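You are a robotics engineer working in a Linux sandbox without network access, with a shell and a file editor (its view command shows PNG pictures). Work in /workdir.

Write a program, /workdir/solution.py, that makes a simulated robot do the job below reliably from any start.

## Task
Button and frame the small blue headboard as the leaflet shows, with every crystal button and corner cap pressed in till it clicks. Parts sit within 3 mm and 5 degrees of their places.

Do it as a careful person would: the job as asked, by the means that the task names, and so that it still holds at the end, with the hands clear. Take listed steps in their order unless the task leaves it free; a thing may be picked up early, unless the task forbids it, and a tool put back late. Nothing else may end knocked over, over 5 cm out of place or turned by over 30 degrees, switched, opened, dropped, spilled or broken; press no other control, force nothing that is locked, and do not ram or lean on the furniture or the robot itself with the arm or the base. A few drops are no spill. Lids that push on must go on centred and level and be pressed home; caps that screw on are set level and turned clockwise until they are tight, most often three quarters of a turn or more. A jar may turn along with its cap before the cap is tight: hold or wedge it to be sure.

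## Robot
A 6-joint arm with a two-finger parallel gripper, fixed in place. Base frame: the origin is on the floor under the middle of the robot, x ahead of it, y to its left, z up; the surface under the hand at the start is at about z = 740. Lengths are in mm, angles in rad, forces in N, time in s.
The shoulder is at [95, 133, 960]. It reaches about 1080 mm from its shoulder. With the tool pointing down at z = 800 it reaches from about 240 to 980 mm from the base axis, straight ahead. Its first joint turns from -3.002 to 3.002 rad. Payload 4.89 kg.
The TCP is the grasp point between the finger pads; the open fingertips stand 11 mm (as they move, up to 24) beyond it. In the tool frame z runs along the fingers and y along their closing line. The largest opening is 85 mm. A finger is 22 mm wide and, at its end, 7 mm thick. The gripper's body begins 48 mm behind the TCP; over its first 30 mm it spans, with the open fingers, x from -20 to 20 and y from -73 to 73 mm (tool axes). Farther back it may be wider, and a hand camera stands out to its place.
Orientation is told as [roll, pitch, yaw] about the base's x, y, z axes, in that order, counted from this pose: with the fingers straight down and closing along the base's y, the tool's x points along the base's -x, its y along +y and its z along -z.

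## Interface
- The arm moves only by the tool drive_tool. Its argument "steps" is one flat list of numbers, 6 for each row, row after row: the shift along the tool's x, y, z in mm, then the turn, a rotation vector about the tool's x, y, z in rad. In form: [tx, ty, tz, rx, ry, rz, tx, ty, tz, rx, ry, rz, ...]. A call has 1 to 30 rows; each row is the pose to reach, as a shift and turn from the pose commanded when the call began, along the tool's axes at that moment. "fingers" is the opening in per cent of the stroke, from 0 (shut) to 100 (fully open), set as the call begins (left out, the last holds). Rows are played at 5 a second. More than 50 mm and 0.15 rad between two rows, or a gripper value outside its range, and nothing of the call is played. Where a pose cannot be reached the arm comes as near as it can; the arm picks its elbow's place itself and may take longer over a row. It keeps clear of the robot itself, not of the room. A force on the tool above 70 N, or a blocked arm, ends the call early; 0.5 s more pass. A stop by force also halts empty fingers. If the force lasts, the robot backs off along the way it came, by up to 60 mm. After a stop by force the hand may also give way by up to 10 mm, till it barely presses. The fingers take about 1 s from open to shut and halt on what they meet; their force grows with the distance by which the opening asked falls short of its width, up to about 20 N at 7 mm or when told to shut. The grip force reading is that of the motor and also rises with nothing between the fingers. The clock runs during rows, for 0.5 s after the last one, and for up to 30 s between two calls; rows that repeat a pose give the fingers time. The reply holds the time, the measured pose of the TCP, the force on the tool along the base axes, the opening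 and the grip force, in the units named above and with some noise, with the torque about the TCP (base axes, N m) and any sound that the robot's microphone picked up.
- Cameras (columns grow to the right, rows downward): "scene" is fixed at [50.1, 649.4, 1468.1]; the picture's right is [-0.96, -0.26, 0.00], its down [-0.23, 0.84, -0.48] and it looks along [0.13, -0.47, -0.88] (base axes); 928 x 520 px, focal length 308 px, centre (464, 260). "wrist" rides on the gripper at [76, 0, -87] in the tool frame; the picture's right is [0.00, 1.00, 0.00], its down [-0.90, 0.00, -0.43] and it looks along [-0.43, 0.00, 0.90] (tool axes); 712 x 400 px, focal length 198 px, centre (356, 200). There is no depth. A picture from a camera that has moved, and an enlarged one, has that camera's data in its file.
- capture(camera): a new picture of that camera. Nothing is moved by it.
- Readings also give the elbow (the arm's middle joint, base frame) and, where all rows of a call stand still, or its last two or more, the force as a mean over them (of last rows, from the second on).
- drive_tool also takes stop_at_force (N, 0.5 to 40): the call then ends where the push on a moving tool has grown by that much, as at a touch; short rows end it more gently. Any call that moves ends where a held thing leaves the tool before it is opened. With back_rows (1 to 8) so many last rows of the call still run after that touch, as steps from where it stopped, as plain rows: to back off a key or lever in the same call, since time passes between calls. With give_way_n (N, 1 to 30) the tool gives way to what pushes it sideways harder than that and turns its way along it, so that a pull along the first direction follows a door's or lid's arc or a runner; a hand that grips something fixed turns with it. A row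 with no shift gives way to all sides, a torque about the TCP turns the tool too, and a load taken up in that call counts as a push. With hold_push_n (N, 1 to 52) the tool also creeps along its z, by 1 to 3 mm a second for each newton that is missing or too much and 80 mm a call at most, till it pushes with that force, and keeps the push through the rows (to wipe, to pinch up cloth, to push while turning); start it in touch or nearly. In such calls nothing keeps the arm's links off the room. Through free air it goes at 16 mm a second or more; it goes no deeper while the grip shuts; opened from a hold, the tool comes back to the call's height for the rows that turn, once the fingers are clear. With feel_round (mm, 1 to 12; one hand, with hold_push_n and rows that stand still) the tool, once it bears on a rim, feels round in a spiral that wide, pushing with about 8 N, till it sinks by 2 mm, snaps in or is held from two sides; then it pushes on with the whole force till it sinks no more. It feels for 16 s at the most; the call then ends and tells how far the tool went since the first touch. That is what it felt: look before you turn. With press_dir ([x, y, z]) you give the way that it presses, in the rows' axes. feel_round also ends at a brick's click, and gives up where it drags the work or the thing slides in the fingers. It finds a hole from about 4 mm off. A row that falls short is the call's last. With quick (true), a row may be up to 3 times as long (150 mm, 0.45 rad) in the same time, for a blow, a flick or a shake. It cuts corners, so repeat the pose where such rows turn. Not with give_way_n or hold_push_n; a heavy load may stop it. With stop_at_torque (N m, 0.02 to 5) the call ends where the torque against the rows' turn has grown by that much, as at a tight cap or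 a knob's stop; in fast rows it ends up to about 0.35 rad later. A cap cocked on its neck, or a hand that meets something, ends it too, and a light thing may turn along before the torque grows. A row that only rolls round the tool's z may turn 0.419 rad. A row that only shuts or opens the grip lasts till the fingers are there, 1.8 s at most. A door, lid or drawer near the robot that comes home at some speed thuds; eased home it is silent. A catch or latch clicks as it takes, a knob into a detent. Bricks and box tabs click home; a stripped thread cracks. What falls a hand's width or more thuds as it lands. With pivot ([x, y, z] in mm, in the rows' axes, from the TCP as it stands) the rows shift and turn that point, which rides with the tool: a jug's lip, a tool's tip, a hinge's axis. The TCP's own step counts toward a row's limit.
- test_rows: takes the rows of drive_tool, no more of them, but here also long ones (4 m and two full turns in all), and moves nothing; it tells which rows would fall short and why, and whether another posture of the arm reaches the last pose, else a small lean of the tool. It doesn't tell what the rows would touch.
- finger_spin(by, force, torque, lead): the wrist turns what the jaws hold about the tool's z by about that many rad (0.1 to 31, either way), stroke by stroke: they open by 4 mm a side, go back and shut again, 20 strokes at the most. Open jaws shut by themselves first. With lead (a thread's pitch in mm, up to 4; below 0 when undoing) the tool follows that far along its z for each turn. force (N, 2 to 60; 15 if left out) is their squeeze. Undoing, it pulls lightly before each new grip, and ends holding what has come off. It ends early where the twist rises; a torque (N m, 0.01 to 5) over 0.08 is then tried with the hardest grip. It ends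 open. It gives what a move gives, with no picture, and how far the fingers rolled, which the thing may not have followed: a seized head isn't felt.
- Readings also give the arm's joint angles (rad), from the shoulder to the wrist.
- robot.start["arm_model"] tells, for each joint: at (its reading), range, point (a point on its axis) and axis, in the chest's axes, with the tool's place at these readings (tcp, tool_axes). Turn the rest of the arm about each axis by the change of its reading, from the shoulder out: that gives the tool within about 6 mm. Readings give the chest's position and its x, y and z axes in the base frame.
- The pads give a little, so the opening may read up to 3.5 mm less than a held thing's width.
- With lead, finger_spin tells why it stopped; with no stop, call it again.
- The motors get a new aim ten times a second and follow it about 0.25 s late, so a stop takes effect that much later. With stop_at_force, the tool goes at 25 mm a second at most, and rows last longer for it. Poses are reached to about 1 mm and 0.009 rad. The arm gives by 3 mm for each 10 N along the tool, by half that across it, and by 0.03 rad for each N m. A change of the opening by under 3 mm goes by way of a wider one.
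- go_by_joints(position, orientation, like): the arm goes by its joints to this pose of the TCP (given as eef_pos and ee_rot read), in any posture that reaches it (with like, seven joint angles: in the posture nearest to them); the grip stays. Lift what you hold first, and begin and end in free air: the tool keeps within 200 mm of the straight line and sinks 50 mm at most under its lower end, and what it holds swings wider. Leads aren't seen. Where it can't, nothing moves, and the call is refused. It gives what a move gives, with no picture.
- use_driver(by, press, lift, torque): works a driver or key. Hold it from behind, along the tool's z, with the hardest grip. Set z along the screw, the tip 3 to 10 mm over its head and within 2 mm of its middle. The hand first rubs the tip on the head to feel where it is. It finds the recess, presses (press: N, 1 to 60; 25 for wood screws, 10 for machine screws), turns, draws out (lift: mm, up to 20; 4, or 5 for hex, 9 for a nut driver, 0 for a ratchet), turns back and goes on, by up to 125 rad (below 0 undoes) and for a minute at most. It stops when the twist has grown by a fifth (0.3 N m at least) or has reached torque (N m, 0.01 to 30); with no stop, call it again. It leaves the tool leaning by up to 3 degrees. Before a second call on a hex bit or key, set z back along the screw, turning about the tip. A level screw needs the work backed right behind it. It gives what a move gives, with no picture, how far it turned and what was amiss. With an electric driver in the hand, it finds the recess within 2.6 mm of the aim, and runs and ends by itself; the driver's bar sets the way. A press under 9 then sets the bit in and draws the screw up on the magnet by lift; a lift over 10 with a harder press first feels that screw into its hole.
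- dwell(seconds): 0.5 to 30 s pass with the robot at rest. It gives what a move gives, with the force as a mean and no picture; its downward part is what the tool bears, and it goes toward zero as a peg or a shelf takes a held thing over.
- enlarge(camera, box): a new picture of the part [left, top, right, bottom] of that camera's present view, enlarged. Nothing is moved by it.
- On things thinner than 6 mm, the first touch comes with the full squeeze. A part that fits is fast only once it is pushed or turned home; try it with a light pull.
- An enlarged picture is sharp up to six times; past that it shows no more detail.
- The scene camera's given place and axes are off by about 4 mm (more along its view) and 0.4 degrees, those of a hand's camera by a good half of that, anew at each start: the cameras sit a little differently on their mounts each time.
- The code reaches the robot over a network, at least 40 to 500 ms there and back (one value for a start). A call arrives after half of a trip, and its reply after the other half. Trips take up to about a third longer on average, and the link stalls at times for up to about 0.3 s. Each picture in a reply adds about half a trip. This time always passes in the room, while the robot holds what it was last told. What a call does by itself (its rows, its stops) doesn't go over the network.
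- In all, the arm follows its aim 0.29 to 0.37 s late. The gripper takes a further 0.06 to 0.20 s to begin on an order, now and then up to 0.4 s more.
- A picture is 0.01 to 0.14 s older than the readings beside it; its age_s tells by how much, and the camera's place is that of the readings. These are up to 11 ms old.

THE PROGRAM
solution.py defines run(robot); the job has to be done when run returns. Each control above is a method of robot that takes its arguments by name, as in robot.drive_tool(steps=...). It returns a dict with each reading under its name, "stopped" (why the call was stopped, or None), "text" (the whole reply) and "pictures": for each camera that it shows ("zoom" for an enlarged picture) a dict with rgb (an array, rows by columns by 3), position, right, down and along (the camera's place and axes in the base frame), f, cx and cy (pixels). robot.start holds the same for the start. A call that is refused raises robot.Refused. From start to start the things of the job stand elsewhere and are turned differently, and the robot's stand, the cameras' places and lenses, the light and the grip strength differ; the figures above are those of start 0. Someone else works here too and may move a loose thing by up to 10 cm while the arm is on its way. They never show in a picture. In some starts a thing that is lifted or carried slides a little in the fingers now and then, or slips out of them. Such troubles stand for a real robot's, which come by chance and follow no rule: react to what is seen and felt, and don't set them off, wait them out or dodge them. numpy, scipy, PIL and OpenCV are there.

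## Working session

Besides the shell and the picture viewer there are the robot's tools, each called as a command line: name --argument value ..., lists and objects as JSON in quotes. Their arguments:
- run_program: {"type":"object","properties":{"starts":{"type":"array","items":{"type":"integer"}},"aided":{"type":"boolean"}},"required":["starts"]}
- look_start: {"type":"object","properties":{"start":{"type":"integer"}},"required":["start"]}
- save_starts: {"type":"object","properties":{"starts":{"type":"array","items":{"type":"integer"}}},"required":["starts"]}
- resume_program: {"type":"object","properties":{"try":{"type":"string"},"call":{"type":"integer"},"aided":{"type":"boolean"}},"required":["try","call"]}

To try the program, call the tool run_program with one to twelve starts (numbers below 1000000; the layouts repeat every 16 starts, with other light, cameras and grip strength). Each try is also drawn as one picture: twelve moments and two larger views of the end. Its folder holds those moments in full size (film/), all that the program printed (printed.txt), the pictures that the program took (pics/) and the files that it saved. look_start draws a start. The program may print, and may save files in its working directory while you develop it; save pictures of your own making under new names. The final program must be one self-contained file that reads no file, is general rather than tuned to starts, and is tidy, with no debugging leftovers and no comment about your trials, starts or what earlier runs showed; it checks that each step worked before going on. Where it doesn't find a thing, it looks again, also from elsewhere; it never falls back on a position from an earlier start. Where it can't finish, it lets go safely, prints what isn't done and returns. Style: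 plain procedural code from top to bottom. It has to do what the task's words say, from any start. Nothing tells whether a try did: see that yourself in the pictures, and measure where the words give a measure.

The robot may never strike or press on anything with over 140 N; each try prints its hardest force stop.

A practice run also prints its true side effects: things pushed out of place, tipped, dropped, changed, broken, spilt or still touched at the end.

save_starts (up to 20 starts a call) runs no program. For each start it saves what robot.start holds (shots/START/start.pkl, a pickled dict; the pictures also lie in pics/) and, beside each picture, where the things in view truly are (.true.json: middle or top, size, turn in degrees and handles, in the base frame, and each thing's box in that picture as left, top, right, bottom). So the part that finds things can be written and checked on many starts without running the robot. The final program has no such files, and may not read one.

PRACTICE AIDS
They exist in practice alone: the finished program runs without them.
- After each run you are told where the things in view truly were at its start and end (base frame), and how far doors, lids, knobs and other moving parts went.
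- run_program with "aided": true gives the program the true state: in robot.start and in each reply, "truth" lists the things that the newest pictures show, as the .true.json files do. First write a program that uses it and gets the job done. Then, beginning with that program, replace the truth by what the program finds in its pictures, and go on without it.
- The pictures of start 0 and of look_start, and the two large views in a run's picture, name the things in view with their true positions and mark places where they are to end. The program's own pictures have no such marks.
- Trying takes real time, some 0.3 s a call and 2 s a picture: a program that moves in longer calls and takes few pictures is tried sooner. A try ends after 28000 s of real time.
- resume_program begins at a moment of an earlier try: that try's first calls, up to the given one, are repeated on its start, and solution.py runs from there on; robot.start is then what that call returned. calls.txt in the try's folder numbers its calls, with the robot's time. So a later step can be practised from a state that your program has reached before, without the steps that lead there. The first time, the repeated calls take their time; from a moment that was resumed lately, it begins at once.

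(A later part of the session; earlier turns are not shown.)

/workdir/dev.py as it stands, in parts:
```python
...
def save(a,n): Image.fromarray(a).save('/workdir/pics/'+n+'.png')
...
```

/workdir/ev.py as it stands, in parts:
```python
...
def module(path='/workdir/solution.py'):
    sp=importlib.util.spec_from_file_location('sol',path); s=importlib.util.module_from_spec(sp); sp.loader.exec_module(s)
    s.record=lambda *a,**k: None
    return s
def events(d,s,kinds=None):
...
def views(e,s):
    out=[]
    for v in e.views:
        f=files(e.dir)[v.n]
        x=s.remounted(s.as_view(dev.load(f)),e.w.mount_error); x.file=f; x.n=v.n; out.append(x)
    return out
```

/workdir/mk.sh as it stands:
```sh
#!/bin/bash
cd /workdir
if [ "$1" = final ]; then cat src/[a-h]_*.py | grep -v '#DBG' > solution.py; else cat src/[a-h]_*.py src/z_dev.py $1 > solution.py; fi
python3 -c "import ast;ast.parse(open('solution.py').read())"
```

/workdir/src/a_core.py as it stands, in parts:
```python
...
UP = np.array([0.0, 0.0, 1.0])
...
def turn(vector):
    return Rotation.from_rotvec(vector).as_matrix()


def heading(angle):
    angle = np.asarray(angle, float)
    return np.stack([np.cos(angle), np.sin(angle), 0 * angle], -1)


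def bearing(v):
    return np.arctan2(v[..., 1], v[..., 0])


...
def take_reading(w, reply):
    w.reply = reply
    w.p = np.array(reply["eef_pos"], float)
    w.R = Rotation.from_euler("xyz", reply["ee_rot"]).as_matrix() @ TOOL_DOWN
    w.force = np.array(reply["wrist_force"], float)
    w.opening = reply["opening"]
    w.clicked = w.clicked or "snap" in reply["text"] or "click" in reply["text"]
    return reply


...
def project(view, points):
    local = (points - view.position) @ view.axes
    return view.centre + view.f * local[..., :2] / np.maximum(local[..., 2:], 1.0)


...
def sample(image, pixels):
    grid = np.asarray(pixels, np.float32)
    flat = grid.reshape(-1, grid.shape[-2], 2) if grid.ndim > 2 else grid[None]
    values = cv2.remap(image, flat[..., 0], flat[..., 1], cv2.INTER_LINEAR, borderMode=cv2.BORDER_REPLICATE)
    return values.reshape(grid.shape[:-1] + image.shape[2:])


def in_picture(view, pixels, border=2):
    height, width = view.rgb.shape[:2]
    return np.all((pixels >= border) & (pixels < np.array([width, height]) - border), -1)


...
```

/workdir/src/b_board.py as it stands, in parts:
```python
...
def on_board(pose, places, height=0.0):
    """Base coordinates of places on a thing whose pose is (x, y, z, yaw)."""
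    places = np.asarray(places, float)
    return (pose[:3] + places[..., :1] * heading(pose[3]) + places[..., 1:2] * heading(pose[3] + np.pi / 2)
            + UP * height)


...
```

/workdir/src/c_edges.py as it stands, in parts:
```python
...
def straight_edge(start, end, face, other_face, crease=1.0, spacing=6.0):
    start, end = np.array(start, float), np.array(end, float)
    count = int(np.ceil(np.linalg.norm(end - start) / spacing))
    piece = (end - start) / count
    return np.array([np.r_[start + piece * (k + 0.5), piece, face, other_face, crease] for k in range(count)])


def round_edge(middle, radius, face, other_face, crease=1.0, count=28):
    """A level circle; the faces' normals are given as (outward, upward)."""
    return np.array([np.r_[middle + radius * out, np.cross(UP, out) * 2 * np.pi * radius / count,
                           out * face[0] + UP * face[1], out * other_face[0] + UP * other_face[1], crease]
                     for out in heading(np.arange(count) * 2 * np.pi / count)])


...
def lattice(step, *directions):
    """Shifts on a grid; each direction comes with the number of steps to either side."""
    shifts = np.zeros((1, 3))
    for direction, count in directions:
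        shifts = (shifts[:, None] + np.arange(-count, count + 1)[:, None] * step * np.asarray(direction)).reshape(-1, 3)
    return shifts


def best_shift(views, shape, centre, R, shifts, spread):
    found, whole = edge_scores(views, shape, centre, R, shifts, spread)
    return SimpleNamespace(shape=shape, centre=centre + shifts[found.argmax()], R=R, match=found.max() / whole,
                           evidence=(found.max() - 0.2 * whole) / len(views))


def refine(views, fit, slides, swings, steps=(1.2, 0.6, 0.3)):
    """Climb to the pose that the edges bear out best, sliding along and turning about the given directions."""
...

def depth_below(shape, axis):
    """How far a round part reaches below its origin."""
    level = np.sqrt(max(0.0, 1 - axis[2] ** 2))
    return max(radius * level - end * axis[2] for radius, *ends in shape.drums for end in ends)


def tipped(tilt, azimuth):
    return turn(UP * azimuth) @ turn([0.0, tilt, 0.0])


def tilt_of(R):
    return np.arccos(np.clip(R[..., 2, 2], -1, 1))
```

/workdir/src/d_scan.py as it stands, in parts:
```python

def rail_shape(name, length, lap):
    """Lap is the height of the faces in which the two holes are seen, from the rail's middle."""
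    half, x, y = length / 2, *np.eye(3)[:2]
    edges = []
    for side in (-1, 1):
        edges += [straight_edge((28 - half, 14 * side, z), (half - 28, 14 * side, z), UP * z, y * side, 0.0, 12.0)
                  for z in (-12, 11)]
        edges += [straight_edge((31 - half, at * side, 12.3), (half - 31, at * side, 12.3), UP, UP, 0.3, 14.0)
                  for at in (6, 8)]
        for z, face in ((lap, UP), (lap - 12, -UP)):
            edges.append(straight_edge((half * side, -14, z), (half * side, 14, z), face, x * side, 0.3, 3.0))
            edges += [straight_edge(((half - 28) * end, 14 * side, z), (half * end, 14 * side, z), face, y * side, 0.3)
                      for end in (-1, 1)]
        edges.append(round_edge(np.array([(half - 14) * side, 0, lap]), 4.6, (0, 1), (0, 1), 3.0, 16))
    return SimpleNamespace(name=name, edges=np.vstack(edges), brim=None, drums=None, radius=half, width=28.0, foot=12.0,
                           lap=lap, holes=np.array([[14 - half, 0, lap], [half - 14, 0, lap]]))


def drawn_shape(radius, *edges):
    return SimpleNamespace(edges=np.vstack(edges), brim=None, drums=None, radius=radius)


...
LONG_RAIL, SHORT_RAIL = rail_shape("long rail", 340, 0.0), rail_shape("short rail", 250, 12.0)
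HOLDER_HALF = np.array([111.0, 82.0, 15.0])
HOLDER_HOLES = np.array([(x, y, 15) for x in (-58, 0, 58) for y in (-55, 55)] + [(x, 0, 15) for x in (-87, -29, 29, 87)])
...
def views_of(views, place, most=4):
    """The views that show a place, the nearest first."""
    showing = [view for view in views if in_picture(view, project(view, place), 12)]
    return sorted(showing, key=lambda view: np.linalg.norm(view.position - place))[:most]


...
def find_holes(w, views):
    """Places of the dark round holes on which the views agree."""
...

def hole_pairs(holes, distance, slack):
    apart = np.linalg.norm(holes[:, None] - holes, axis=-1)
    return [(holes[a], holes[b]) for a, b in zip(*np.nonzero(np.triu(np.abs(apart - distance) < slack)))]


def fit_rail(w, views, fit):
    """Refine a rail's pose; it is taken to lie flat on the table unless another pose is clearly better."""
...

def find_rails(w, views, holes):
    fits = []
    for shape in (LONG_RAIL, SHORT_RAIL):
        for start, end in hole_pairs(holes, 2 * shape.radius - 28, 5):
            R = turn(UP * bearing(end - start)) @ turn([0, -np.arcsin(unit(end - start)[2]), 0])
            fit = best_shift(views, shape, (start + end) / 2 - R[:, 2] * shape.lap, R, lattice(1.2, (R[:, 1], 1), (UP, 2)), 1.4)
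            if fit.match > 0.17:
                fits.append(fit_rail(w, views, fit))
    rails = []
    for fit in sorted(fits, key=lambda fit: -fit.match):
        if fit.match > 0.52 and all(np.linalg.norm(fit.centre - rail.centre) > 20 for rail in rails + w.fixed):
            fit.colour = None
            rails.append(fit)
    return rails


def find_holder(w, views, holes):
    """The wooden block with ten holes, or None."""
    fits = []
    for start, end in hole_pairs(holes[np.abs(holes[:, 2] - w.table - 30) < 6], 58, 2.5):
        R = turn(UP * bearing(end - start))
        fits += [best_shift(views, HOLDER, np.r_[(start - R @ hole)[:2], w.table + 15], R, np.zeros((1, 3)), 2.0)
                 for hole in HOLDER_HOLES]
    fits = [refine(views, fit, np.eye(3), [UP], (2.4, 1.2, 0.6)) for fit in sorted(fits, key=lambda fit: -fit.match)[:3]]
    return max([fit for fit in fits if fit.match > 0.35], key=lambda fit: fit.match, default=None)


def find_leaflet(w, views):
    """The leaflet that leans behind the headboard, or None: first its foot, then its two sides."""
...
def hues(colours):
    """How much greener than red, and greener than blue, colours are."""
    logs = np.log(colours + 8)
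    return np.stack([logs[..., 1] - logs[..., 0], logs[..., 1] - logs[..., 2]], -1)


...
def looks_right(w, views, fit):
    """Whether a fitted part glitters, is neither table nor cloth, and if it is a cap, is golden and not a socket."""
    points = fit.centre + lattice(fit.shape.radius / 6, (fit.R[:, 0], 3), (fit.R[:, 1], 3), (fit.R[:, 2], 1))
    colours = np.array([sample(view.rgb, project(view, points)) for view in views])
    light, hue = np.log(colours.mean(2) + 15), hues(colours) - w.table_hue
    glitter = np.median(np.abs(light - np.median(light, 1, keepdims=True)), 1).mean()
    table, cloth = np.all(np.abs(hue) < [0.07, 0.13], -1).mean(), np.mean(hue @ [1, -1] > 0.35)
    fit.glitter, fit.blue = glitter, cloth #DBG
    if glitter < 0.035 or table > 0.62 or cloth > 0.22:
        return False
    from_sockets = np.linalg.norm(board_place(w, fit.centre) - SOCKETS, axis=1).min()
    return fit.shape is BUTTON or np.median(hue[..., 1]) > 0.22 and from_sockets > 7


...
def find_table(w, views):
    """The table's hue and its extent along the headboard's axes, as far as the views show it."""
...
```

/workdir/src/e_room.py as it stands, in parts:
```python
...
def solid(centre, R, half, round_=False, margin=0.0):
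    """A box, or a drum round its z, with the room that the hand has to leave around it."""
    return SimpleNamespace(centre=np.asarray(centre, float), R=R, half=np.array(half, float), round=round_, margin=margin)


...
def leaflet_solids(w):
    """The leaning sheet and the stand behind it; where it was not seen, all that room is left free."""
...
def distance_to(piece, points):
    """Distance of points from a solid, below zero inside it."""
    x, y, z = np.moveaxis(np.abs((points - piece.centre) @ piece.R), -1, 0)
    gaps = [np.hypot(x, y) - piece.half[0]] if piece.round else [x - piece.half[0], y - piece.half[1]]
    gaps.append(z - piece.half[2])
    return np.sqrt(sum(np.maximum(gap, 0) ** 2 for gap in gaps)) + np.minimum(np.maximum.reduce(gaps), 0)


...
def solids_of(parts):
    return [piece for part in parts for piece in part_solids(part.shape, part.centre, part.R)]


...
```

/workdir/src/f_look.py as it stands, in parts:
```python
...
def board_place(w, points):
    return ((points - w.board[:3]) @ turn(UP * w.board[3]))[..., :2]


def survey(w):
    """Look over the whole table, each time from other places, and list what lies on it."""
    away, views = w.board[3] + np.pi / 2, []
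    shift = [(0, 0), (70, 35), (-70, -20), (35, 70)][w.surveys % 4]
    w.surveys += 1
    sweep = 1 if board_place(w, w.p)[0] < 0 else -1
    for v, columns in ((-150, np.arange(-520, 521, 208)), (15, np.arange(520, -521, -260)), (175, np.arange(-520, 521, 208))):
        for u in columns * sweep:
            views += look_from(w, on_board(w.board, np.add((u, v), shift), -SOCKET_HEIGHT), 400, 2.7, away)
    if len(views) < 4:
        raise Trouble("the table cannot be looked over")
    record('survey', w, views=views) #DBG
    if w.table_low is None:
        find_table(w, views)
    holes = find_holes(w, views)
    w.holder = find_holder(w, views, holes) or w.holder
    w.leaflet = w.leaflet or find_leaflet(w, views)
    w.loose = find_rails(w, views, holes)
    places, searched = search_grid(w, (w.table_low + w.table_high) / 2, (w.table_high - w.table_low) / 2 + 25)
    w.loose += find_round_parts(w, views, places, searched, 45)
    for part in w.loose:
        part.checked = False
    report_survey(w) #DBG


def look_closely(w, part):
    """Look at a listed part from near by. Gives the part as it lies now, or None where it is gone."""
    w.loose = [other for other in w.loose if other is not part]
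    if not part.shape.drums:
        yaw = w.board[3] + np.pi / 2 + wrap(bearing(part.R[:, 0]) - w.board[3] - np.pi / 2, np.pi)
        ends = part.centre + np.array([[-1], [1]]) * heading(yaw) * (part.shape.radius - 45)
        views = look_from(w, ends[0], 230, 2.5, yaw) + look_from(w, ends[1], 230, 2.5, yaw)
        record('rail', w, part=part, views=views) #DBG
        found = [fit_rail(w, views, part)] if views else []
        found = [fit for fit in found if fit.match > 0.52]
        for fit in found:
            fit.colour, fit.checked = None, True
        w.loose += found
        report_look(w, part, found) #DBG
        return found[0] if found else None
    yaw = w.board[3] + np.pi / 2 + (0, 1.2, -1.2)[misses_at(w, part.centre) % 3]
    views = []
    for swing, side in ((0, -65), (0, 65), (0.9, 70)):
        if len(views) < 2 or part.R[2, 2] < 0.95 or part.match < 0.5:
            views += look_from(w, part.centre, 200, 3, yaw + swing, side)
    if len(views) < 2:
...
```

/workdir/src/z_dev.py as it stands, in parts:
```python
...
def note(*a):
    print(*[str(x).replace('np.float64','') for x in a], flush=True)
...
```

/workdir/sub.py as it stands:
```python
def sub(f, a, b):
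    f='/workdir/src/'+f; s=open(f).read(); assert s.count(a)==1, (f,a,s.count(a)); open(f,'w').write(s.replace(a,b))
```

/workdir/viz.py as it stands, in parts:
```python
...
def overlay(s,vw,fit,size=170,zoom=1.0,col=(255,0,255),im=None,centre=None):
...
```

View /workdir/pics/fa.png

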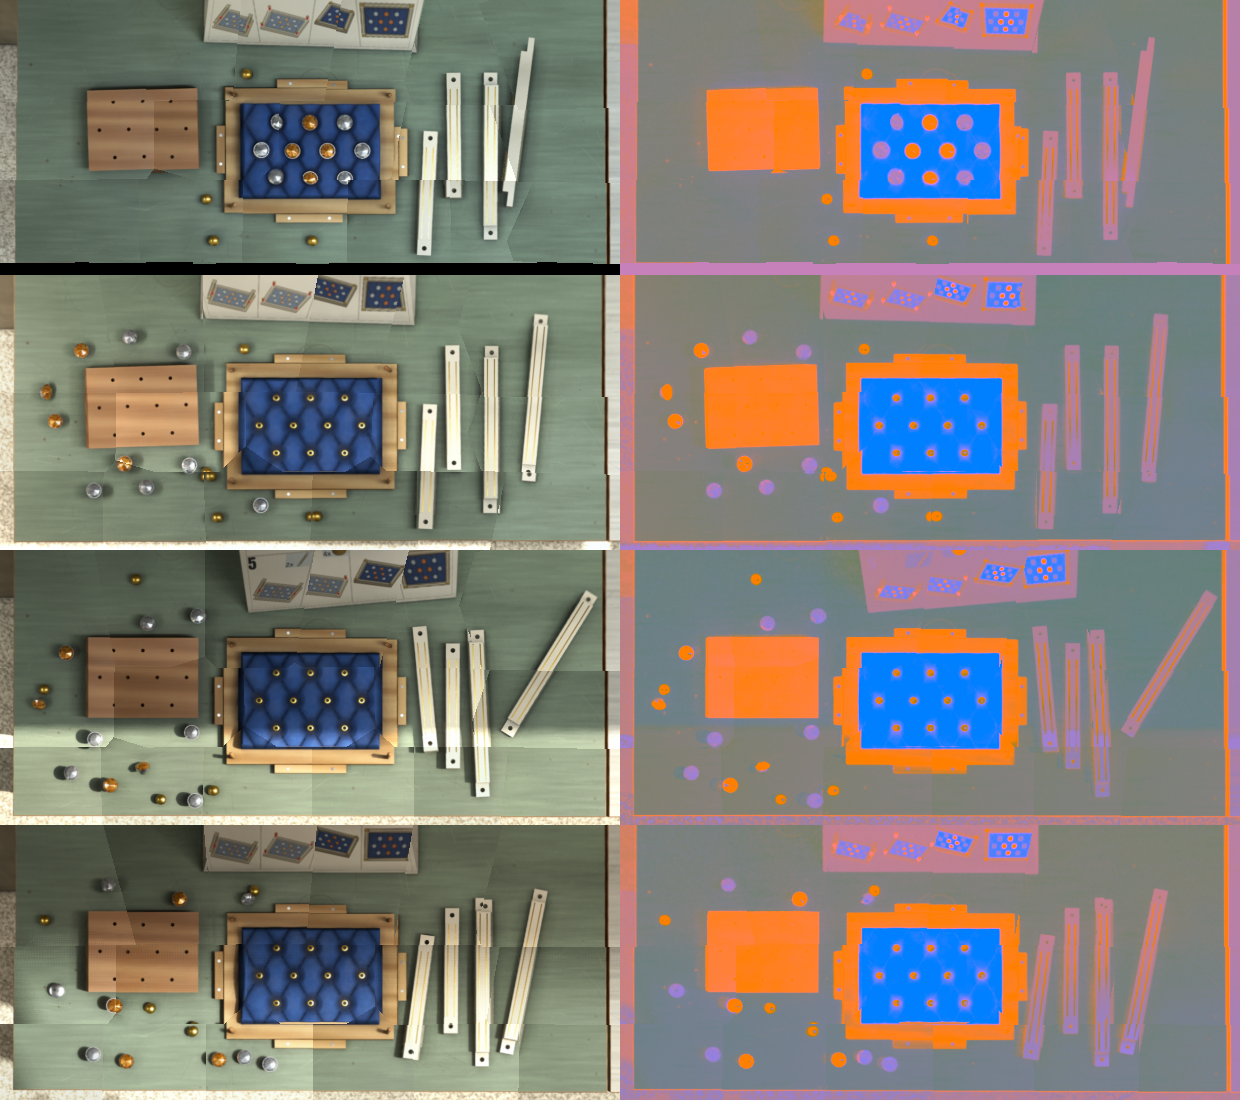

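```bash
cd /workdir && cp -r src src_bak1 && python3 - <<'E'
from sub import sub
import re
sub('a_core.py','''    w.clicked = w.clicked or "snap" in reply["text"] or "click" in reply["text"]
''','''    sounds = " ".join(line for line in reply["text"].splitlines() if "heard" in line)
    w.clicked = (w.clicked or "snap" in sounds or "click" in sounds) and "pop" not in sounds
''')
t=open('src/c_edges.py').read()
a=t.index('def rail_shape'); b=t.index('def drawn_shape')
t=t[:a]+'''def rolled(roll, azimuth, pitch=0.0):
    return tipped(pitch, azimuth) @ turn([roll, 0.0, 0.0])


def rail_sides(half):
    return [straight_edge((-half, y, z), (half, y, z), UP * z, (0, y, 0), 0.0, 12.0) for y in (-14, 14) for z in (-12, 11)]


def rail_shape(name, length, lap):
    """Lap is the height of the top faces of its two thin ends, from the rail's middle."""
    half, neck, step, x, y = length / 2, length / 2 - 28, 12 - 2 * lap, *np.eye(3)[:2]
    edges = rail_sides(neck)
    edges += [straight_edge((3 - neck, at, 12.3), (neck - 3, at, 12.3), UP, UP, 0.3, 14.0) for at in (-8, -6, 6, 8)]
    for end in (-1, 1):
        for at, z, face in ((half, lap, UP), (half, lap - 12, -UP), (neck, step, UP * step)):
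            edges.append(straight_edge((at * end, -14, z), (at * end, 14, z), face, x * end, 0.3, 3.0))
        for z, up in ((lap, 1), (lap - 12, -1)):
            edges.append(round_edge(np.array([(half - 14) * end, 0, z]), 4.6, (0, up), (0, up), 3.0, 16))
            edges += [straight_edge((neck * end, at, z), (half * end, at, z), UP * up, y * at, 0.3) for at in (-14, 14)]
        for at, low, high in ((half, lap - 12, lap), (neck, 0, step)):
            edges += [straight_edge((at * end, side, low), (at * end, side, high), x * end, y * side, 0.3, 3.0) for side in (-14, 14)]
    return SimpleNamespace(name=name, edges=np.vstack(edges), brim=None, drums=None, radius=half, width=28.0, foot=12.0, lap=lap)


'''+t[b:]
t=t.replace('''HOLDER_HALF = np.array''','''BAR = drawn_shape(90, *rail_sides(90))
HOLDER_HALF = np.array''',1)
t=t.replace('''def depth_below(shape, axis):
    """How far a round part reaches below its origin."""
    level = np.sqrt(max(0.0, 1 - axis[2] ** 2))
''','''def depth_below(shape, axis):
    """How far a round part, or a level rail, reaches below its origin."""
    level = np.sqrt(max(0.0, 1 - axis[2] ** 2))
    if not shape.drums:
        return 14 * level + 12 * abs(axis[2])
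''')
open('src/c_edges.py','w').write(t)

t=open('src/d_scan.py').read()
a=t.index('def hole_pairs'); b=t.index('def find_holder')
t=t[:a]+'''def fit_rail(w, views, shapes, middle, yaw):
    """The best pose of a rail near a line, any way up; it is taken to lie flat unless another pose is clearly better."""
    shifts = lattice(2.0, (heading(yaw + np.pi / 2), 12), (UP * 2, 6)) + UP * 22
    bars = [best_shift(views, BAR, np.r_[middle[:2], w.table + 12], rolled(0, yaw + swing, pitch), shifts, 1.2)
            for swing in np.arange(-4, 5) * 0.02 for pitch in np.arange(-4, 5) * 0.05]
    leaders = [max(bars, key=lambda bar: bar.evidence),
               max([best_shift(views, BAR, np.r_[middle[:2], w.table + 13], bar.R, shifts[shifts[:, 2] == -2] + UP * 2, 1.2)
                    for bar in bars[4::9]], key=lambda bar: bar.evidence)]
    fits = []
    for bar in [refine(views, bar, bar.R.T[1:], bar.R.T[1:], (1.6,)) for bar in leaders]:
        shifts = lattice(2.0, (bar.R[:, 0], 55), (bar.R[:, 1], 1), (bar.R[:, 2], 1))
        fits += [best_shift(views, shape, bar.centre, bar.R @ rolled(roll, 0), shifts, 1.0)
                 for shape in shapes for roll in np.arange(4) * np.pi / 2]
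    fits = [refine(views, fit, np.eye(3), fit.R.T * [[6], [1], [1]], (2.0, 1.0, 0.5))
            for fit in sorted(fits, key=lambda fit: -fit.evidence)[:4]]
    for fit in [fit for fit in fits if fit.centre[2] < w.table + 23]:
        R = rolled(np.round(np.arctan2(*fit.R[2, 1:]) / np.pi * 2) * np.pi / 2, bearing(fit.R[:, 0]))
        flat = best_shift(views, fit.shape, np.r_[fit.centre[:2], w.table + depth_below(fit.shape, R[:, 2])], R,
                          lattice(1.2, (R[:, 0], 4), (np.cross(UP, R[:, 0]), 4)), 1.0)
        fits.append(refine(views, flat, np.eye(3)[:2], [UP], (1.6, 0.8, 0.4, 0.2)))
        fits[-1].free = fit.match #DBG
        fits[-1].evidence *= 1.5
    fit = max(fits, key=lambda fit: fit.evidence)
    fit.colour = None
    return fit


def find_rails(w, views):
    """The loose rails: cream bars on the table, each borne out by its edges."""
    grid = np.dstack(np.meshgrid(*[np.arange(low, high, 4.0) for low, high in zip(w.table_low, w.table_high)]))
    places = on_board(w.board, grid)
    cream, count = np.zeros(grid.shape[:2], np.float32), 1e-3
    for view in views:
        pixels = project(view, places)
        hue = hues(sample(cv2.GaussianBlur(view.rgb, (0, 0), 1.5), pixels)) - w.table_hue
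        likeness = np.clip(1.6 - np.linalg.norm((hue - [-0.15, -0.08]) / [0.11, 0.2], axis=-1), 0, 1)
        cream, count = cream + likeness * in_picture(view, pixels), count + in_picture(view, pixels)
    cream = (cream / count).astype(np.float32)
    for piece in leaflet_solids(w) if w.leaflet else []:
        cream[distance_to(piece, places) < 25] = 0
    offsets, angles = lattice(4.0, ((0, 1, 0), 27), ((1, 0, 0), 27)).reshape(55, 55, 3), np.arange(72) * np.pi / 72
    kernels = [(np.abs(offsets @ heading(angle)) < 105) * np.exp(-(offsets @ heading(angle + np.pi / 2) / 12) ** 2) for angle in angles]
    known, rails = [part for part in w.fixed if not part.shape.drums], []
    for _ in range(9):
        for piece in solids_of(known + rails):
            cream[distance_to(piece, places * [1, 1, 0] + UP * piece.centre[2]) < 3] = 0
        scores = np.array([cv2.filter2D(cream, -1, kernel / kernel.sum(), borderType=cv2.BORDER_CONSTANT) for kernel in kernels])
        angle, row, column = np.unravel_index(scores.argmax(), scores.shape)
        if scores.max() < 0.25 or len(known + rails) == 4:
            break
        middle, yaw = places[row, column], w.board[3] + angles[angle]
        near = {id(view): view for along in (-130, 0, 130) for view in views_of(views, middle + heading(yaw) * along, 3)}
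        fit = fit_rail(w, list(near.values()), (LONG_RAIL, SHORT_RAIL), middle, yaw)
        note('  bar', grid[row, column], round(scores.max(), 2), fit.shape.name, round(fit.match, 2)) #DBG
        if fit.match > 0.5 and all(np.linalg.norm(fit.centre - rail.centre) > 20 for rail in known + rails):
            rails.append(fit)
        cream[distance_to(solid(middle, rolled(0, yaw), (105, 12, 1)), places) < 1] = 0
    return rails


'''+t[b:]
t=t.replace('''def find_holder(w, views, holes):
    """The wooden block with ten holes, or None."""
    fits = []
    for start, end in hole_pairs(holes[np.abs(holes[:, 2] - w.table - 30) < 6], 58, 2.5):
''','''def find_holder(w, views):
    """The wooden block with ten holes, or None."""
    holes, fits = find_holes(w, views), []
    holes = holes[np.abs(holes[:, 2] - w.table - 30) < 6]
    apart = np.linalg.norm(holes[:, None] - holes, axis=-1)
    for start, end in holes[np.argwhere(np.triu(np.abs(apart - 58) < 2.5))]:
''')
t=t.replace("np.median(hue[..., 1]) > 0.22 and from_sockets > 7","glitter > 0.1 and np.median(hue[..., 1]) > 0.22 and from_sockets > 7")
open('src/d_scan.py','w').write(t)
sub('f_look.py','''    holes = find_holes(w, views)
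    w.holder = find_holder(w, views, holes) or w.holder
''','''    w.holder = find_holder(w, views) or w.holder
''')
sub('f_look.py','find_rails(w, views, holes)','find_rails(w, views)')
sub('f_look.py','''        found = [fit_rail(w, views, part)] if views else []
        found = [fit for fit in found if fit.match > 0.52]
        for fit in found:
            fit.colour, fit.checked = None, True
''','''        found = [fit_rail(w, views, [part.shape], part.centre, yaw)] if views else []
        found = [fit for fit in found if fit.match > 0.5]
        for fit in found:
            fit.checked = True
''')
E
grep -n "heard" runs/013_start3/*.txt | head -3
./mk.sh; cat > br.py <<'E'
import ev, dev, viz, numpy as np, sys, time, glob, resource
np.set_printoptions(precision=1,suppress=True)
s=ev.module()
for d in sys.argv[1:]:
  for e in list(ev.events(d,s,['survey']))[:3]:
    V=ev.views(e,s); w=e.w; t0=time.process_time(); bars=[]
    s.note=lambda *a: bars.append(a)
    if w.table_low is None: s.find_table(w,V)
    w.leaflet=w.leaflet or s.find_leaflet(w,V); t0=time.process_time()
    F=s.find_rails(w,V)
    T=[t for t in e.truth if 'rail' in t['name']]
    out=[]
    for f in F:
        t=min(T,key=lambda t:np.linalg.norm(f.centre-t['centre'])); er=np.linalg.norm(f.centre-t['centre'])
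        bad=er>3.5 or f.shape.name[:3] not in t['name'] or abs(np.degrees(s.tilt_of(f.R))-t['tilt'])>5
        out.append('%s m%.2f e%.1f%s'%(f.shape.name[:1],f.match,er,' BAD(t%d/%d)'%(np.degrees(s.tilt_of(f.R)),t['tilt']) if bad else ' t90' if t['tilt']>45 else ''))
    miss=[t for t in T if min([np.linalg.norm(f.centre-t['centre']) for f in F+w.fixed],default=99)>10]
    print(d[5:],e.n,'t',round(time.process_time()-t0),' | '.join(out),'scores',[float(b[2].round(2)) for b in bars],*['MISSED %s'%s.board_place(w,np.array(t['centre'])).round() for t in miss],flush=True)
    del V
E
(python3 br.py runs/013_start3 runs/013_start19 > o0 2>&1 &  python3 br.py runs/012_start13 runs/012_start9 runs/013_start15 > o1 2>&1; wait); cat o0 o1
```

```text
runs/013_start3/printed.txt:87:   HEARD ['heard: pop']
Traceback (most recent call last):
  File "/workdir/br.py", line 10, in <module>
    F=s.find_rails(w,V)
TypeError: find_rails() missing 1 required positional argument: 'holes'
Traceback (most recent call last):
  File "/workdir/br.py", line 10, in <module>
    F=s.find_rails(w,V)
TypeError: find_rails() missing 1 required positional argument: 'holes'Traceback (most recent call last):
  File "<stdin>", line 8, in <module>
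ValueError: substring not found
```

```bash
cd /workdir && grep -n "def rail_shape\|def drawn_shape\|def hole_pairs" src/*.py; diff -rq src src_bak1
```

```text
src/d_scan.py:3:def rail_shape(name, length, lap):
src/d_scan.py:21:def drawn_shape(radius, *edges):
src/d_scan.py:85:def hole_pairs(holes, distance, slack):
Files src/a_core.py and src_bak1/a_core.py differ
```

```bash
cd /workdir && python3 - <<'E'
from sub import sub
sub('c_edges.py','''def depth_below(shape, axis):
    """How far a round part reaches below its origin."""
    level = np.sqrt(max(0.0, 1 - axis[2] ** 2))
''','''def depth_below(shape, axis):
    """How far a round part, or a level rail, reaches below its origin."""
    level = np.sqrt(max(0.0, 1 - axis[2] ** 2))
    if not shape.drums:
        return 14 * level + 12 * abs(axis[2])
''')
t=open('src/d_scan.py').read()
a=t.index('def rail_shape'); b=t.index('def drawn_shape')
t=t[:a]+'''def rolled(roll, azimuth, pitch=0.0):
    return tipped(pitch, azimuth) @ turn([roll, 0.0, 0.0])


def rail_sides(half):
    return [straight_edge((-half, y, z), (half, y, z), UP * z, (0, y, 0), 0.0, 12.0) for y in (-14, 14) for z in (-12, 11)]


def rail_shape(name, length, lap):
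    """Lap is the height of the top faces of its two thin ends, from the rail's middle."""
    half, neck, step, x, y = length / 2, length / 2 - 28, 12 - 2 * lap, *np.eye(3)[:2]
    edges = rail_sides(neck)
    edges += [straight_edge((3 - neck, at, 12.3), (neck - 3, at, 12.3), UP, UP, 0.3, 14.0) for at in (-8, -6, 6, 8)]
    for end in (-1, 1):
        for at, z, face in ((half, lap, UP), (half, lap - 12, -UP), (neck, step, UP * step)):
            edges.append(straight_edge((at * end, -14, z), (at * end, 14, z), face, x * end, 0.3, 3.0))
        for z, up in ((lap, 1), (lap - 12, -1)):
            edges.append(round_edge(np.array([(half - 14) * end, 0, z]), 4.6, (0, up), (0, up), 3.0, 16))
            edges += [straight_edge((neck * end, at, z), (half * end, at, z), UP * up, y * at, 0.3) for at in (-14, 14)]
        for at, low, high in ((half, lap - 12, lap), (neck, 0, step)):
            edges += [straight_edge((at * end, side, low), (at * end, side, high), x * end, y * side, 0.3, 3.0) for side in (-14, 14)]
    return SimpleNamespace(name=name, edges=np.vstack(edges), brim=None, drums=None, radius=half, width=28.0, foot=12.0, lap=lap)


'''+t[b:]
t=t.replace('''HOLDER_HALF = np.array''','''BAR = drawn_shape(90, *rail_sides(90))
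HOLDER_HALF = np.array''',1)
a=t.index('def hole_pairs'); b=t.index('def find_holder')
t=t[:a]+'''def fit_rail(w, views, shapes, middle, yaw):
    """The best pose of a rail near a line, any way up; it is taken to lie flat unless another pose is clearly better."""
    across, start, swings = heading(yaw + np.pi / 2), np.r_[middle[:2], w.table + 13], yaw + np.arange(-4, 5) * 0.02
    level, raised = lattice(2.0, (across, 12)), lattice(2.0, (across, 12), (UP * 2, 6)) + UP * 24
    groups = [[best_shift(views, BAR, start, rolled(0, swing), level, 1.2) for swing in swings],
              [best_shift(views, BAR, start, rolled(0, swing, pitch), raised, 1.2) for swing in swings for pitch in np.arange(-4, 5) * 0.05]]
    fits = []
    for bar in [max(bars, key=lambda bar: bar.evidence) for bars in groups]:
        bar = refine(views, bar, bar.R.T[1:], bar.R.T[1:], (1.6,))
        shifts = lattice(2.0, (bar.R[:, 0], 55), (bar.R[:, 1], 1), (bar.R[:, 2], 1))
        fits += [best_shift(views, shape, bar.centre, bar.R @ rolled(roll, 0), shifts, 1.0)
                 for shape in shapes for roll in np.arange(4) * np.pi / 2]
    fits = [refine(views, fit, np.eye(3), fit.R.T * [[6], [1], [1]], (2.0, 1.0, 0.5))
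            for fit in sorted(fits, key=lambda fit: -fit.evidence)[:4]]
    for fit in [fit for fit in fits if fit.centre[2] < w.table + 23]:
        R = rolled(np.round(np.arctan2(*fit.R[2, 1:]) / np.pi * 2) * np.pi / 2, bearing(fit.R[:, 0]))
        flat = best_shift(views, fit.shape, np.r_[fit.centre[:2], w.table + depth_below(fit.shape, R[:, 2])], R,
                          lattice(1.2, (R[:, 0], 4), (np.cross(UP, R[:, 0]), 4)), 1.0)
        fits.append(refine(views, flat, np.eye(3)[:2], [UP], (1.6, 0.8, 0.4, 0.2)))
        fits[-1].free = fit.match #DBG
        fits[-1].evidence *= 1.5
    fit = max(fits, key=lambda fit: fit.evidence)
    fit.colour = None
    return fit


def find_rails(w, views):
    """The loose rails: cream bars on the table, each borne out by its edges."""
    grid = np.dstack(np.meshgrid(*[np.arange(low, high, 4.0) for low, high in zip(w.table_low, w.table_high)]))
    places = on_board(w.board, grid)
    cream, count = np.zeros(grid.shape[:2], np.float32), 1e-3
    for view in views:
        pixels = project(view, places)
        hue = hues(sample(cv2.GaussianBlur(view.rgb, (0, 0), 1.5), pixels)) - w.table_hue
        likeness = np.clip(1.6 - np.linalg.norm((hue - [-0.15, -0.08]) / [0.11, 0.2], axis=-1), 0, 1)
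        cream, count = cream + likeness * in_picture(view, pixels), count + in_picture(view, pixels)
    cream = (cream / count).astype(np.float32)
    for piece in leaflet_solids(w) if w.leaflet else []:
        cream[distance_to(piece, places) < 25] = 0
    offsets, angles = lattice(4.0, ((0, 1, 0), 27), ((1, 0, 0), 27)).reshape(55, 55, 3), np.arange(72) * np.pi / 72
    kernels = [(np.abs(offsets @ heading(angle)) < 105) * np.exp(-(offsets @ heading(angle + np.pi / 2) / 12) ** 2) for angle in angles]
    known, rails = [part for part in w.fixed if not part.shape.drums], []
    for _ in range(9):
        for piece in solids_of(known + rails):
            cream[distance_to(piece, places * [1, 1, 0] + UP * piece.centre[2]) < 3] = 0
        scores = np.array([cv2.filter2D(cream, -1, kernel / kernel.sum(), borderType=cv2.BORDER_CONSTANT) for kernel in kernels])
        angle, row, column = np.unravel_index(scores.argmax(), scores.shape)
        if scores.max() < 0.25 or len(known + rails) == 4:
            break
        middle, yaw = places[row, column], w.board[3] + angles[angle]
        near = {id(view): view for along in (-130, 0, 130) for view in views_of(views, middle + heading(yaw) * along, 3)}
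        fit = fit_rail(w, list(near.values()), (LONG_RAIL, SHORT_RAIL), middle, yaw)
        note('  bar', grid[row, column], round(scores.max(), 2), fit.shape.name, round(fit.match, 2)) #DBG
        if fit.match > 0.5 and all(np.linalg.norm(fit.centre - rail.centre) > 20 for rail in known + rails):
            rails.append(fit)
        cream[distance_to(solid(middle, rolled(0, yaw), (105, 12, 1)), places) < 1] = 0
    return rails


'''+t[b:]
t=t.replace('''def find_holder(w, views, holes):
    """The wooden block with ten holes, or None."""
    fits = []
    for start, end in hole_pairs(holes[np.abs(holes[:, 2] - w.table - 30) < 6], 58, 2.5):
''','''def find_holder(w, views):
    """The wooden block with ten holes, or None."""
    holes, fits = find_holes(w, views), []
    holes = holes[np.abs(holes[:, 2] - w.table - 30) < 6]
    apart = np.linalg.norm(holes[:, None] - holes, axis=-1)
    for start, end in holes[np.argwhere(np.triu(np.abs(apart - 58) < 2.5))]:
''')
t=t.replace("np.median(hue[..., 1]) > 0.22 and from_sockets > 7","glitter > 0.1 and np.median(hue[..., 1]) > 0.22 and from_sockets > 7")
open('src/d_scan.py','w').write(t)
sub('f_look.py','''    holes = find_holes(w, views)
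    w.holder = find_holder(w, views, holes) or w.holder
''','''    w.holder = find_holder(w, views) or w.holder
''')
sub('f_look.py','find_rails(w, views, holes)','find_rails(w, views)')
sub('f_look.py','''        found = [fit_rail(w, views, part)] if views else []
        found = [fit for fit in found if fit.match > 0.52]
        for fit in found:
            fit.colour, fit.checked = None, True
''','''        found = [fit_rail(w, views, [part.shape], part.centre, yaw)] if views else []
        found = [fit for fit in found if fit.match > 0.5]
        for fit in found:
            fit.checked = True
''')
E
./mk.sh; (python3 br.py runs/013_start3 runs/013_start19 > o0 2>&1 &  python3 br.py runs/012_start13 runs/012_start9 runs/013_start15 > o1 2>&1; wait); cat o0 o1
```

```text
013_start3 46 t 11 s m0.76 e1.2 | l m0.79 e1.2 | s m0.76 e1.2 | l m0.57 e57.4 BAD(t0/0) scores [0.8600000143051147, 0.8600000143051147, 0.8500000238418579, 0.8500000238418579] MISSED [359.  -9.]
013_start3 484 t 12 l m0.71 e1.3 t90 | l m0.73 e1.3 | s m0.73 e1.3 | s m0.77 e0.9 scores [0.9100000262260437, 0.8700000047683716, 0.8600000143051147, 0.8500000238418579]
013_start3 553 t 11 l m0.65 e1.0 t90 | s m0.74 e1.1 | s m0.74 e1.2 scores [0.8999999761581421, 0.8600000143051147, 0.8600000143051147]
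013_start19 46 t 12 s m0.84 e1.7 | l m0.84 e1.4 | l m0.80 e2.0 | s m0.81 e1.3 scores [0.8899999856948853, 0.8799999952316284, 0.8700000047683716, 0.8700000047683716]
013_start19 557 t 4 s m0.81 e1.8 scores [0.8799999952316284]
012_start13 46 t 13 l m0.84 e1.5 | s m0.88 e1.7 | s m0.88 e1.8 | l m0.84 e1.5 scores [0.8299999833106995, 0.8299999833106995, 0.8299999833106995, 0.8100000023841858]
012_start9 46 t 13 s m0.81 e0.9 | l m0.77 e0.1 | l m0.55 e55.5 BAD(t0/0) | s m0.85 e0.2 scores [0.8500000238418579, 0.8399999737739563, 0.8299999833106995, 0.8299999833106995] MISSED [346. -12.]
013_start15 46 t 13 s m0.68 e1.3 | l m0.71 e1.8 | l m0.76 e1.8 | s m0.75 e1.1 scores [0.8600000143051147, 0.8399999737739563, 0.8399999737739563, 0.8299999833106995]
013_start15 582 t 4 s m0.73 e1.6 scores [0.8500000238418579]
```

```bash
cd /workdir && python3 - <<'E'
from sub import sub
sub('d_scan.py','''        shifts = lattice(2.0, (bar.R[:, 0], 55), (bar.R[:, 1], 1), (bar.R[:, 2], 1))
        fits += [best_shift(views, shape, bar.centre, bar.R @ rolled(roll, 0), shifts, 1.0)
                 for shape in shapes for roll in np.arange(4) * np.pi / 2]
''','''        shifts = lattice(1.6, (bar.R[:, 0], 6), (bar.R[:, 1], 1), (bar.R[:, 2], 1))
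        fits += [best_shift(views, shape, bar.centre + bar.R[:, 0] * along, bar.R @ rolled(roll, 0), shifts, 1.0)
                 for shape in shapes for roll in np.arange(4) * np.pi / 2 for along in np.arange(-100, 101, 20)]
''')
sub('d_scan.py','key=lambda fit: -fit.evidence)[:4]]','key=lambda fit: -fit.evidence)[:5]]')
E
sed -i 's/\[float(b\[2\].round(2)) for b in bars\]/[round(float(b[2]),2) for b in bars]/' br.py
./mk.sh; ls -d runs/01[0-3]* > o2; (python3 br.py $(awk 'NR%2' o2) > o0 2>&1 &  python3 br.py $(awk 'NR%2==0' o2) > o1 2>&1; wait); cat o0 o1 | cut -c1-200
```

```text
Traceback (most recent call last):
  File "/workdir/br.py", line 5, in <module>
    for e in list(ev.events(d,s,['survey']))[:3]:
             ~~~~^^^^^^^^^^^^^^^^^^^^^^^^^^^
  File "/workdir/ev.py", line 11, in events
    f=open(d+'/events.pkl','rb')
FileNotFoundError: [Errno 2] No such file or directory: 'runs/010_start1/events.pkl'
Traceback (most recent call last):
  File "/workdir/br.py", line 5, in <module>
    for e in list(ev.events(d,s,['survey']))[:3]:
             ~~~~^^^^^^^^^^^^^^^^^^^^^^^^^^^
  File "/workdir/ev.py", line 11, in events
    f=open(d+'/events.pkl','rb')
FileNotFoundError: [Errno 2] No such file or directory: 'runs/010_start7/events.pkl'
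```

```bash
cd /workdir && ls runs/*/events.pkl | xargs -n1 dirname > o2; (python3 br.py $(awk 'NR%2' o2) > o0 2>&1 &  python3 br.py $(awk 'NR%2==0' o2) > o1 2>&1; wait); cat o0 o1 | cut -c1-200
```

```text
011_start10 36 t 14 l m0.86 e1.4 | l m0.85 e1.3 | s m0.85 e1.3 | s m0.85 e1.1 scores [0.89, 0.86, 0.85, 0.85]
011_start4 36 t 13 s m0.81 e1.1 | s m0.77 e1.2 | l m0.82 e0.7 | l m0.85 e1.6 scores [0.89, 0.89, 0.86, 0.85]
011_start4 418 t 11 s m0.85 e0.9 | l m0.85 e0.8 | s m0.81 e1.0 | l m0.85 e1.4 scores [0.88, 0.86, 0.85, 0.84]
011_start7 36 t 12 s m0.85 e1.1 | l m0.85 e0.9 | l m0.85 e1.7 | s m0.82 e1.9 scores [0.89, 0.86, 0.85, 0.85]
011_start7 183 t 12 s m0.82 e1.1 | l m0.84 e1.2 | l m0.86 e1.7 | s m0.85 e1.6 scores [0.88, 0.88, 0.87, 0.86]
011_start7 464 t 11 s m0.79 e1.7 | l m0.84 e0.9 | l m0.85 e1.7 | s m0.85 e0.9 scores [0.89, 0.87, 0.85, 0.84]
012_start0 46 t 13 s m0.84 e0.9 | l m0.83 e0.5 | l m0.80 e0.8 | s m0.83 e0.7 scores [0.91, 0.9, 0.89, 0.71]
012_start13 46 t 17 l m0.84 e1.5 | s m0.88 e1.7 | s m0.88 e1.7 | l m0.84 e1.5 scores [0.83, 0.83, 0.83, 0.81]
012_start3 46 t 14 s m0.80 e1.3 | l m0.67 e25.1 BAD(t92/0) | s m0.81 e1.3 | l m0.79 e1.8 scores [0.86, 0.86, 0.85, 0.85] MISSED [449.  57.]
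012_start5 46 t 13 s m0.84 e0.8 | s m0.83 e1.5 | l m0.80 e1.2 | l m0.84 e1.3 scores [0.85, 0.85, 0.84, 0.82]
012_start5 543 t 10 s m0.87 e1.5 | s m0.81 e1.6 scores [0.85, 0.84]
013_start12 46 t 16 l m0.87 e0.8 | s m0.85 e0.9 | l m0.82 e0.2 | s m0.82 e0.9 scores [0.82, 0.81, 0.81, 0.8]
013_start12 421 t 19 l m0.81 e0.5 | l m0.84 e1.0 | s m0.83 e0.9 | s m0.87 e0.8 scores [0.82, 0.82, 0.81, 0.8]
013_start19 46 t 15 s m0.84 e1.8 | l m0.84 e1.6 | l m0.80 e2.1 | s m0.81 e1.4 scores [0.89, 0.88, 0.87, 0.87]
013_start19 557 t 4 s m0.81 e1.8 scores [0.88]
013_start3 46 t 12 s m0.76 e1.2 | l m0.79 e1.3 | s m0.76 e1.2 | l m0.77 e1.7 scores [0.86, 0.86, 0.85, 0.85]
013_start3 484 t 12 l m0.71 e1.2 t90 | l m0.73 e1.5 | s m0.73 e1.3 | s m0.77 e0.9 scores [0.91, 0.87, 0.86, 0.85]
013_start3 553 t 9 l m0.65 e1.0 t90 | s m0.74 e1.1 | s m0.74 e1.2 scores [0.9, 0.86, 0.86]
011_start2 36 t 15 l m0.50 e31.7 BAD(t89/0) | s m0.73 e0.5 | l m0.74 e1.8 | s m0.74 e2.0 scores [0.84, 0.83, 0.82, 0.81] MISSED [495.  31.]
011_start2 165 t 14 l m0.71 e1.1 | l m0.71 e1.3 | s m0.68 e0.9 | s m0.72 e2.1 scores [0.86, 0.84, 0.84, 0.83]
011_start6 36 t 11 l m0.82 e1.7 | s m0.88 e1.1 | s m0.80 e0.9 | l m0.81 e0.6 scores [0.84, 0.83, 0.82, 0.81]
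011_start6 202 t 13 s m0.77 e0.8 | l m0.78 e2.2 | l m0.85 e0.9 | s m0.84 e1.1 scores [0.86, 0.84, 0.83, 0.82]
011_start6 837 t 1  scores []
011_start8 36 t 12 l m0.82 e1.2 | l m0.79 e1.1 | s m0.86 e1.3 | s m0.87 e0.8 scores [0.89, 0.87, 0.85, 0.85]
011_start8 460 t 12 l m0.86 e0.9 | l m0.83 e1.0 | s m0.86 e0.6 | s m0.83 e1.1 scores [0.88, 0.88, 0.86, 0.86]
011_start8 765 t 1  scores []
012_start11 46 t 14 s m0.84 e1.4 | s m0.78 e1.1 | l m0.81 e1.4 | l m0.80 e1.1 scores [0.86, 0.85, 0.84, 0.84]
012_start14 46 t 16 s m0.80 e1.0 | s m0.80 e1.3 | l m0.76 e1.5 | l m0.76 e1.7 scores [0.84, 0.83, 0.82, 0.81]
012_start4 46 t 15 s m0.83 e1.0 | s m0.84 e1.1 | l m0.87 e1.3 | l m0.81 e1.1 scores [0.9, 0.88, 0.87, 0.87]
012_start4 717 t 1  scores []
012_start9 46 t 16 s m0.81 e0.8 | l m0.77 e0.2 | l m0.79 e0.8 | s m0.85 e0.2 scores [0.85, 0.84, 0.83, 0.83]
013_start15 46 t 16 s m0.68 e1.2 | l m0.71 e1.8 | l m0.76 e1.9 | s m0.75 e1.2 scores [0.86, 0.84, 0.84, 0.83]
013_start15 582 t 4 s m0.73 e1.5 scores [0.85]
013_start21 46 t 17 l m0.79 e0.3 | s m0.83 e0.7 | l m0.84 e0.8 | s m0.84 e0.9 scores [0.74, 0.73, 0.72, 0.68]
```

```bash
cd /workdir && cat > q9.py <<'E'
import ev, dev, viz, numpy as np, sys, glob, cv2
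np.set_printoptions(precision=2,suppress=True)
s=ev.module(); ims=[]
orig=s.fit_rail
for d in ('runs/012_start3','runs/011_start2'):
    e=list(ev.events(d,s,['survey']))[0]; V=ev.views(e,s); w=e.w; s.find_table(w,V); w.leaflet=s.find_leaflet(w,V)
    def fr(w,views,shapes,middle,yaw):
        f=orig(w,views,shapes,middle,yaw)
        if s.tilt_of(f.R)>1:
            t=min([t for t in e.truth if 'rail' in t['name']],key=lambda t:np.linalg.norm(f.centre-t['centre']))
            print(t, middle, np.degrees(yaw), f.centre, f.match, f.evidence, len(views))
            g=s.refine(views,s.SimpleNamespace(shape=f.shape,centre=np.array(t['centre']),R=s.rolled(0,np.radians(t['turn'] if 'turn' in t else t['yaw']))),np.eye(3),[s.UP],(1.6,.8,.4))
            print(g.centre,g.match,g.evidence)
            for v in views[:4]:
                im=viz.overlay(s,v,f,size=400,zoom=0.6); ims.append(viz.overlay(s,v,g,size=400,zoom=0.6,col=(0,255,255),im=im,centre=f.centre))
            while len(ims)%4: ims.append(np.zeros((400,400,3),np.uint8))
        return f
    s.fit_rail=fr; s.find_rails(w,V)
dev.save(dev.grid(ims,4),'fa')
E
python3 q9.py
```

```text
  bar [234. -66.] 0.86 short rail 0.8
{'name': 'long frame rail', 'centre': [1020.0, 31.0, 752.0], 'size': [340.0, 28.0, 24.0], 'yaw': 40.0, 'tilt': 0, 'foot_top_z': [740.0, 764.0]} [1060.64   64.76  767.5 ] 40.37396631959592 [999.84  16.29 748.9 ] 0.6664306094413394 281.76603048755226 5
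[1020.4   29.8  752. ] 0.806987436475674 440.22614119993995
  bar [454. 110.] 0.86 long rail 0.67
  bar [286.  14.] 0.85 short rail 0.81
  bar [362.  46.] 0.85 long rail 0.79
{'name': 'long frame rail', 'centre': [1068.0, -55.0, 752.0], 'size': [340.0, 28.0, 24.0], 'yaw': 50.0, 'tilt': 0, 'foot_top_z': [740.0, 764.0]} [1094.35  -14.35  767.7 ] 50.47514417892789 [1046.37  -78.06  753.7 ] 0.5002897533124949 303.2099223898958 4
[1066.8  -55.4  751.6] 0.701665446746455 341.6065124410917
  bar [485.  78.] 0.84 long rail 0.5
  bar [309. -34.] 0.83 short rail 0.73
  bar [385. -58.] 0.82 long rail 0.74
  bar [229.  42.] 0.81 short rail 0.74
```

View /workdir/pics/fa.png

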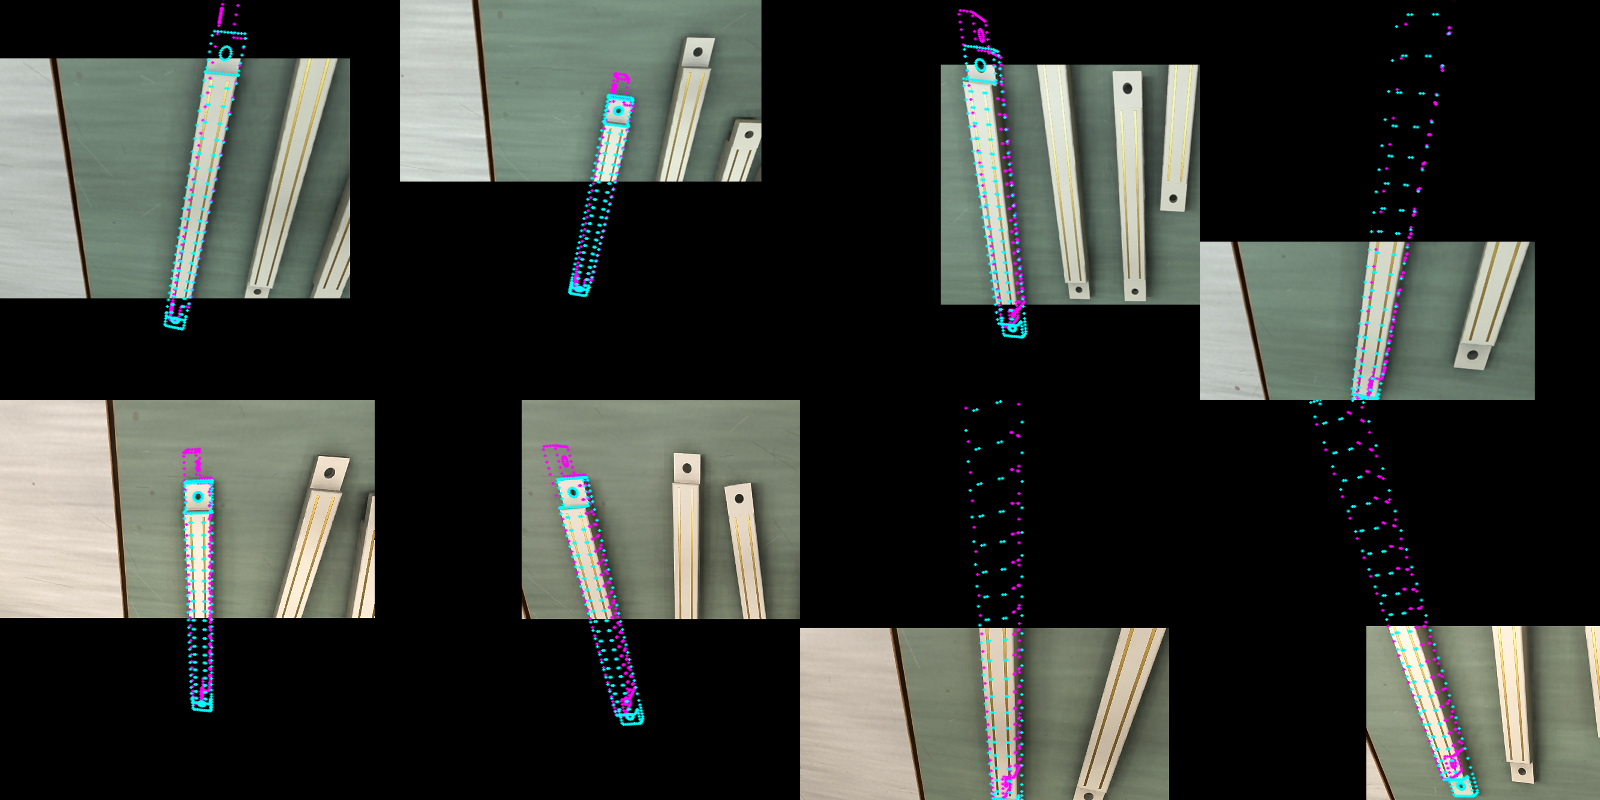

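```bash
cd /workdir && python3 - <<'E'
t=open('src/d_scan.py').read()
a=t.index('    across, start, swings = heading'); b=t.index('    fits = [refine(views, fit, np.eye(3), fit.R.T * [[6]')
t=t[:a]+'''    across, start, fits = heading(yaw + np.pi / 2), np.r_[middle[:2], w.table + 13], []
    for pitches, heights in (([0], [0]), (np.arange(-4, 5) * 0.05, np.arange(4, 52, 4))):
        shifts = np.vstack([lattice(2.0, (across, 12)) + UP * height for height in heights])
        bar = max([best_shift(views, BAR, start, rolled(0, yaw + swing, pitch), shifts, 1.2)
                   for swing in np.arange(-8, 9) * 0.01 for pitch in pitches], key=lambda bar: bar.evidence)
        shifts = lattice(1.6, (bar.R[:, 0], 6), (across, 7))
        for shape in shapes:
            for R in [bar.R @ rolled(roll, 0) for roll in np.arange(4) * np.pi / 2]:
                fits.append(max([best_shift(views, shape, bar.centre + R[:, 0] * along, R, shifts, 1.0)
                                 for along in np.arange(-100, 101, 20)], key=lambda fit: fit.evidence))
'''+t[b:]
open('src/d_scan.py','w').write(t)
E
./mk.sh; (python3 br.py $(awk 'NR%2' o2) > o0 2>&1 &  python3 br.py $(awk 'NR%2==0' o2) > o1 2>&1; wait); cat o0 o1 | cut -c1-100 | awk '/BAD|MISS|t90|Err/ {print} END {print NR}'; grep -oh "m0.[0-9]*" o0 o1 | sort | head -5;  grep -oh " t [0-9]*" o0 o1 | sort -k2 -n | tail -2
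```

```text
013_start3 484 t 14 l m0.71 e1.3 t90 | l m0.73 e1.4 | s m0.73 e1.3 | s m0.77 e0.9 scores [0.91, 0.87
013_start3 553 t 12 l m0.65 e0.9 t90 | s m0.74 e1.0 | s m0.73 e1.2 scores [0.9, 0.86, 0.86]
34
m0.65
m0.68
m0.69
m0.70
m0.71
 t 24
 t 29
```

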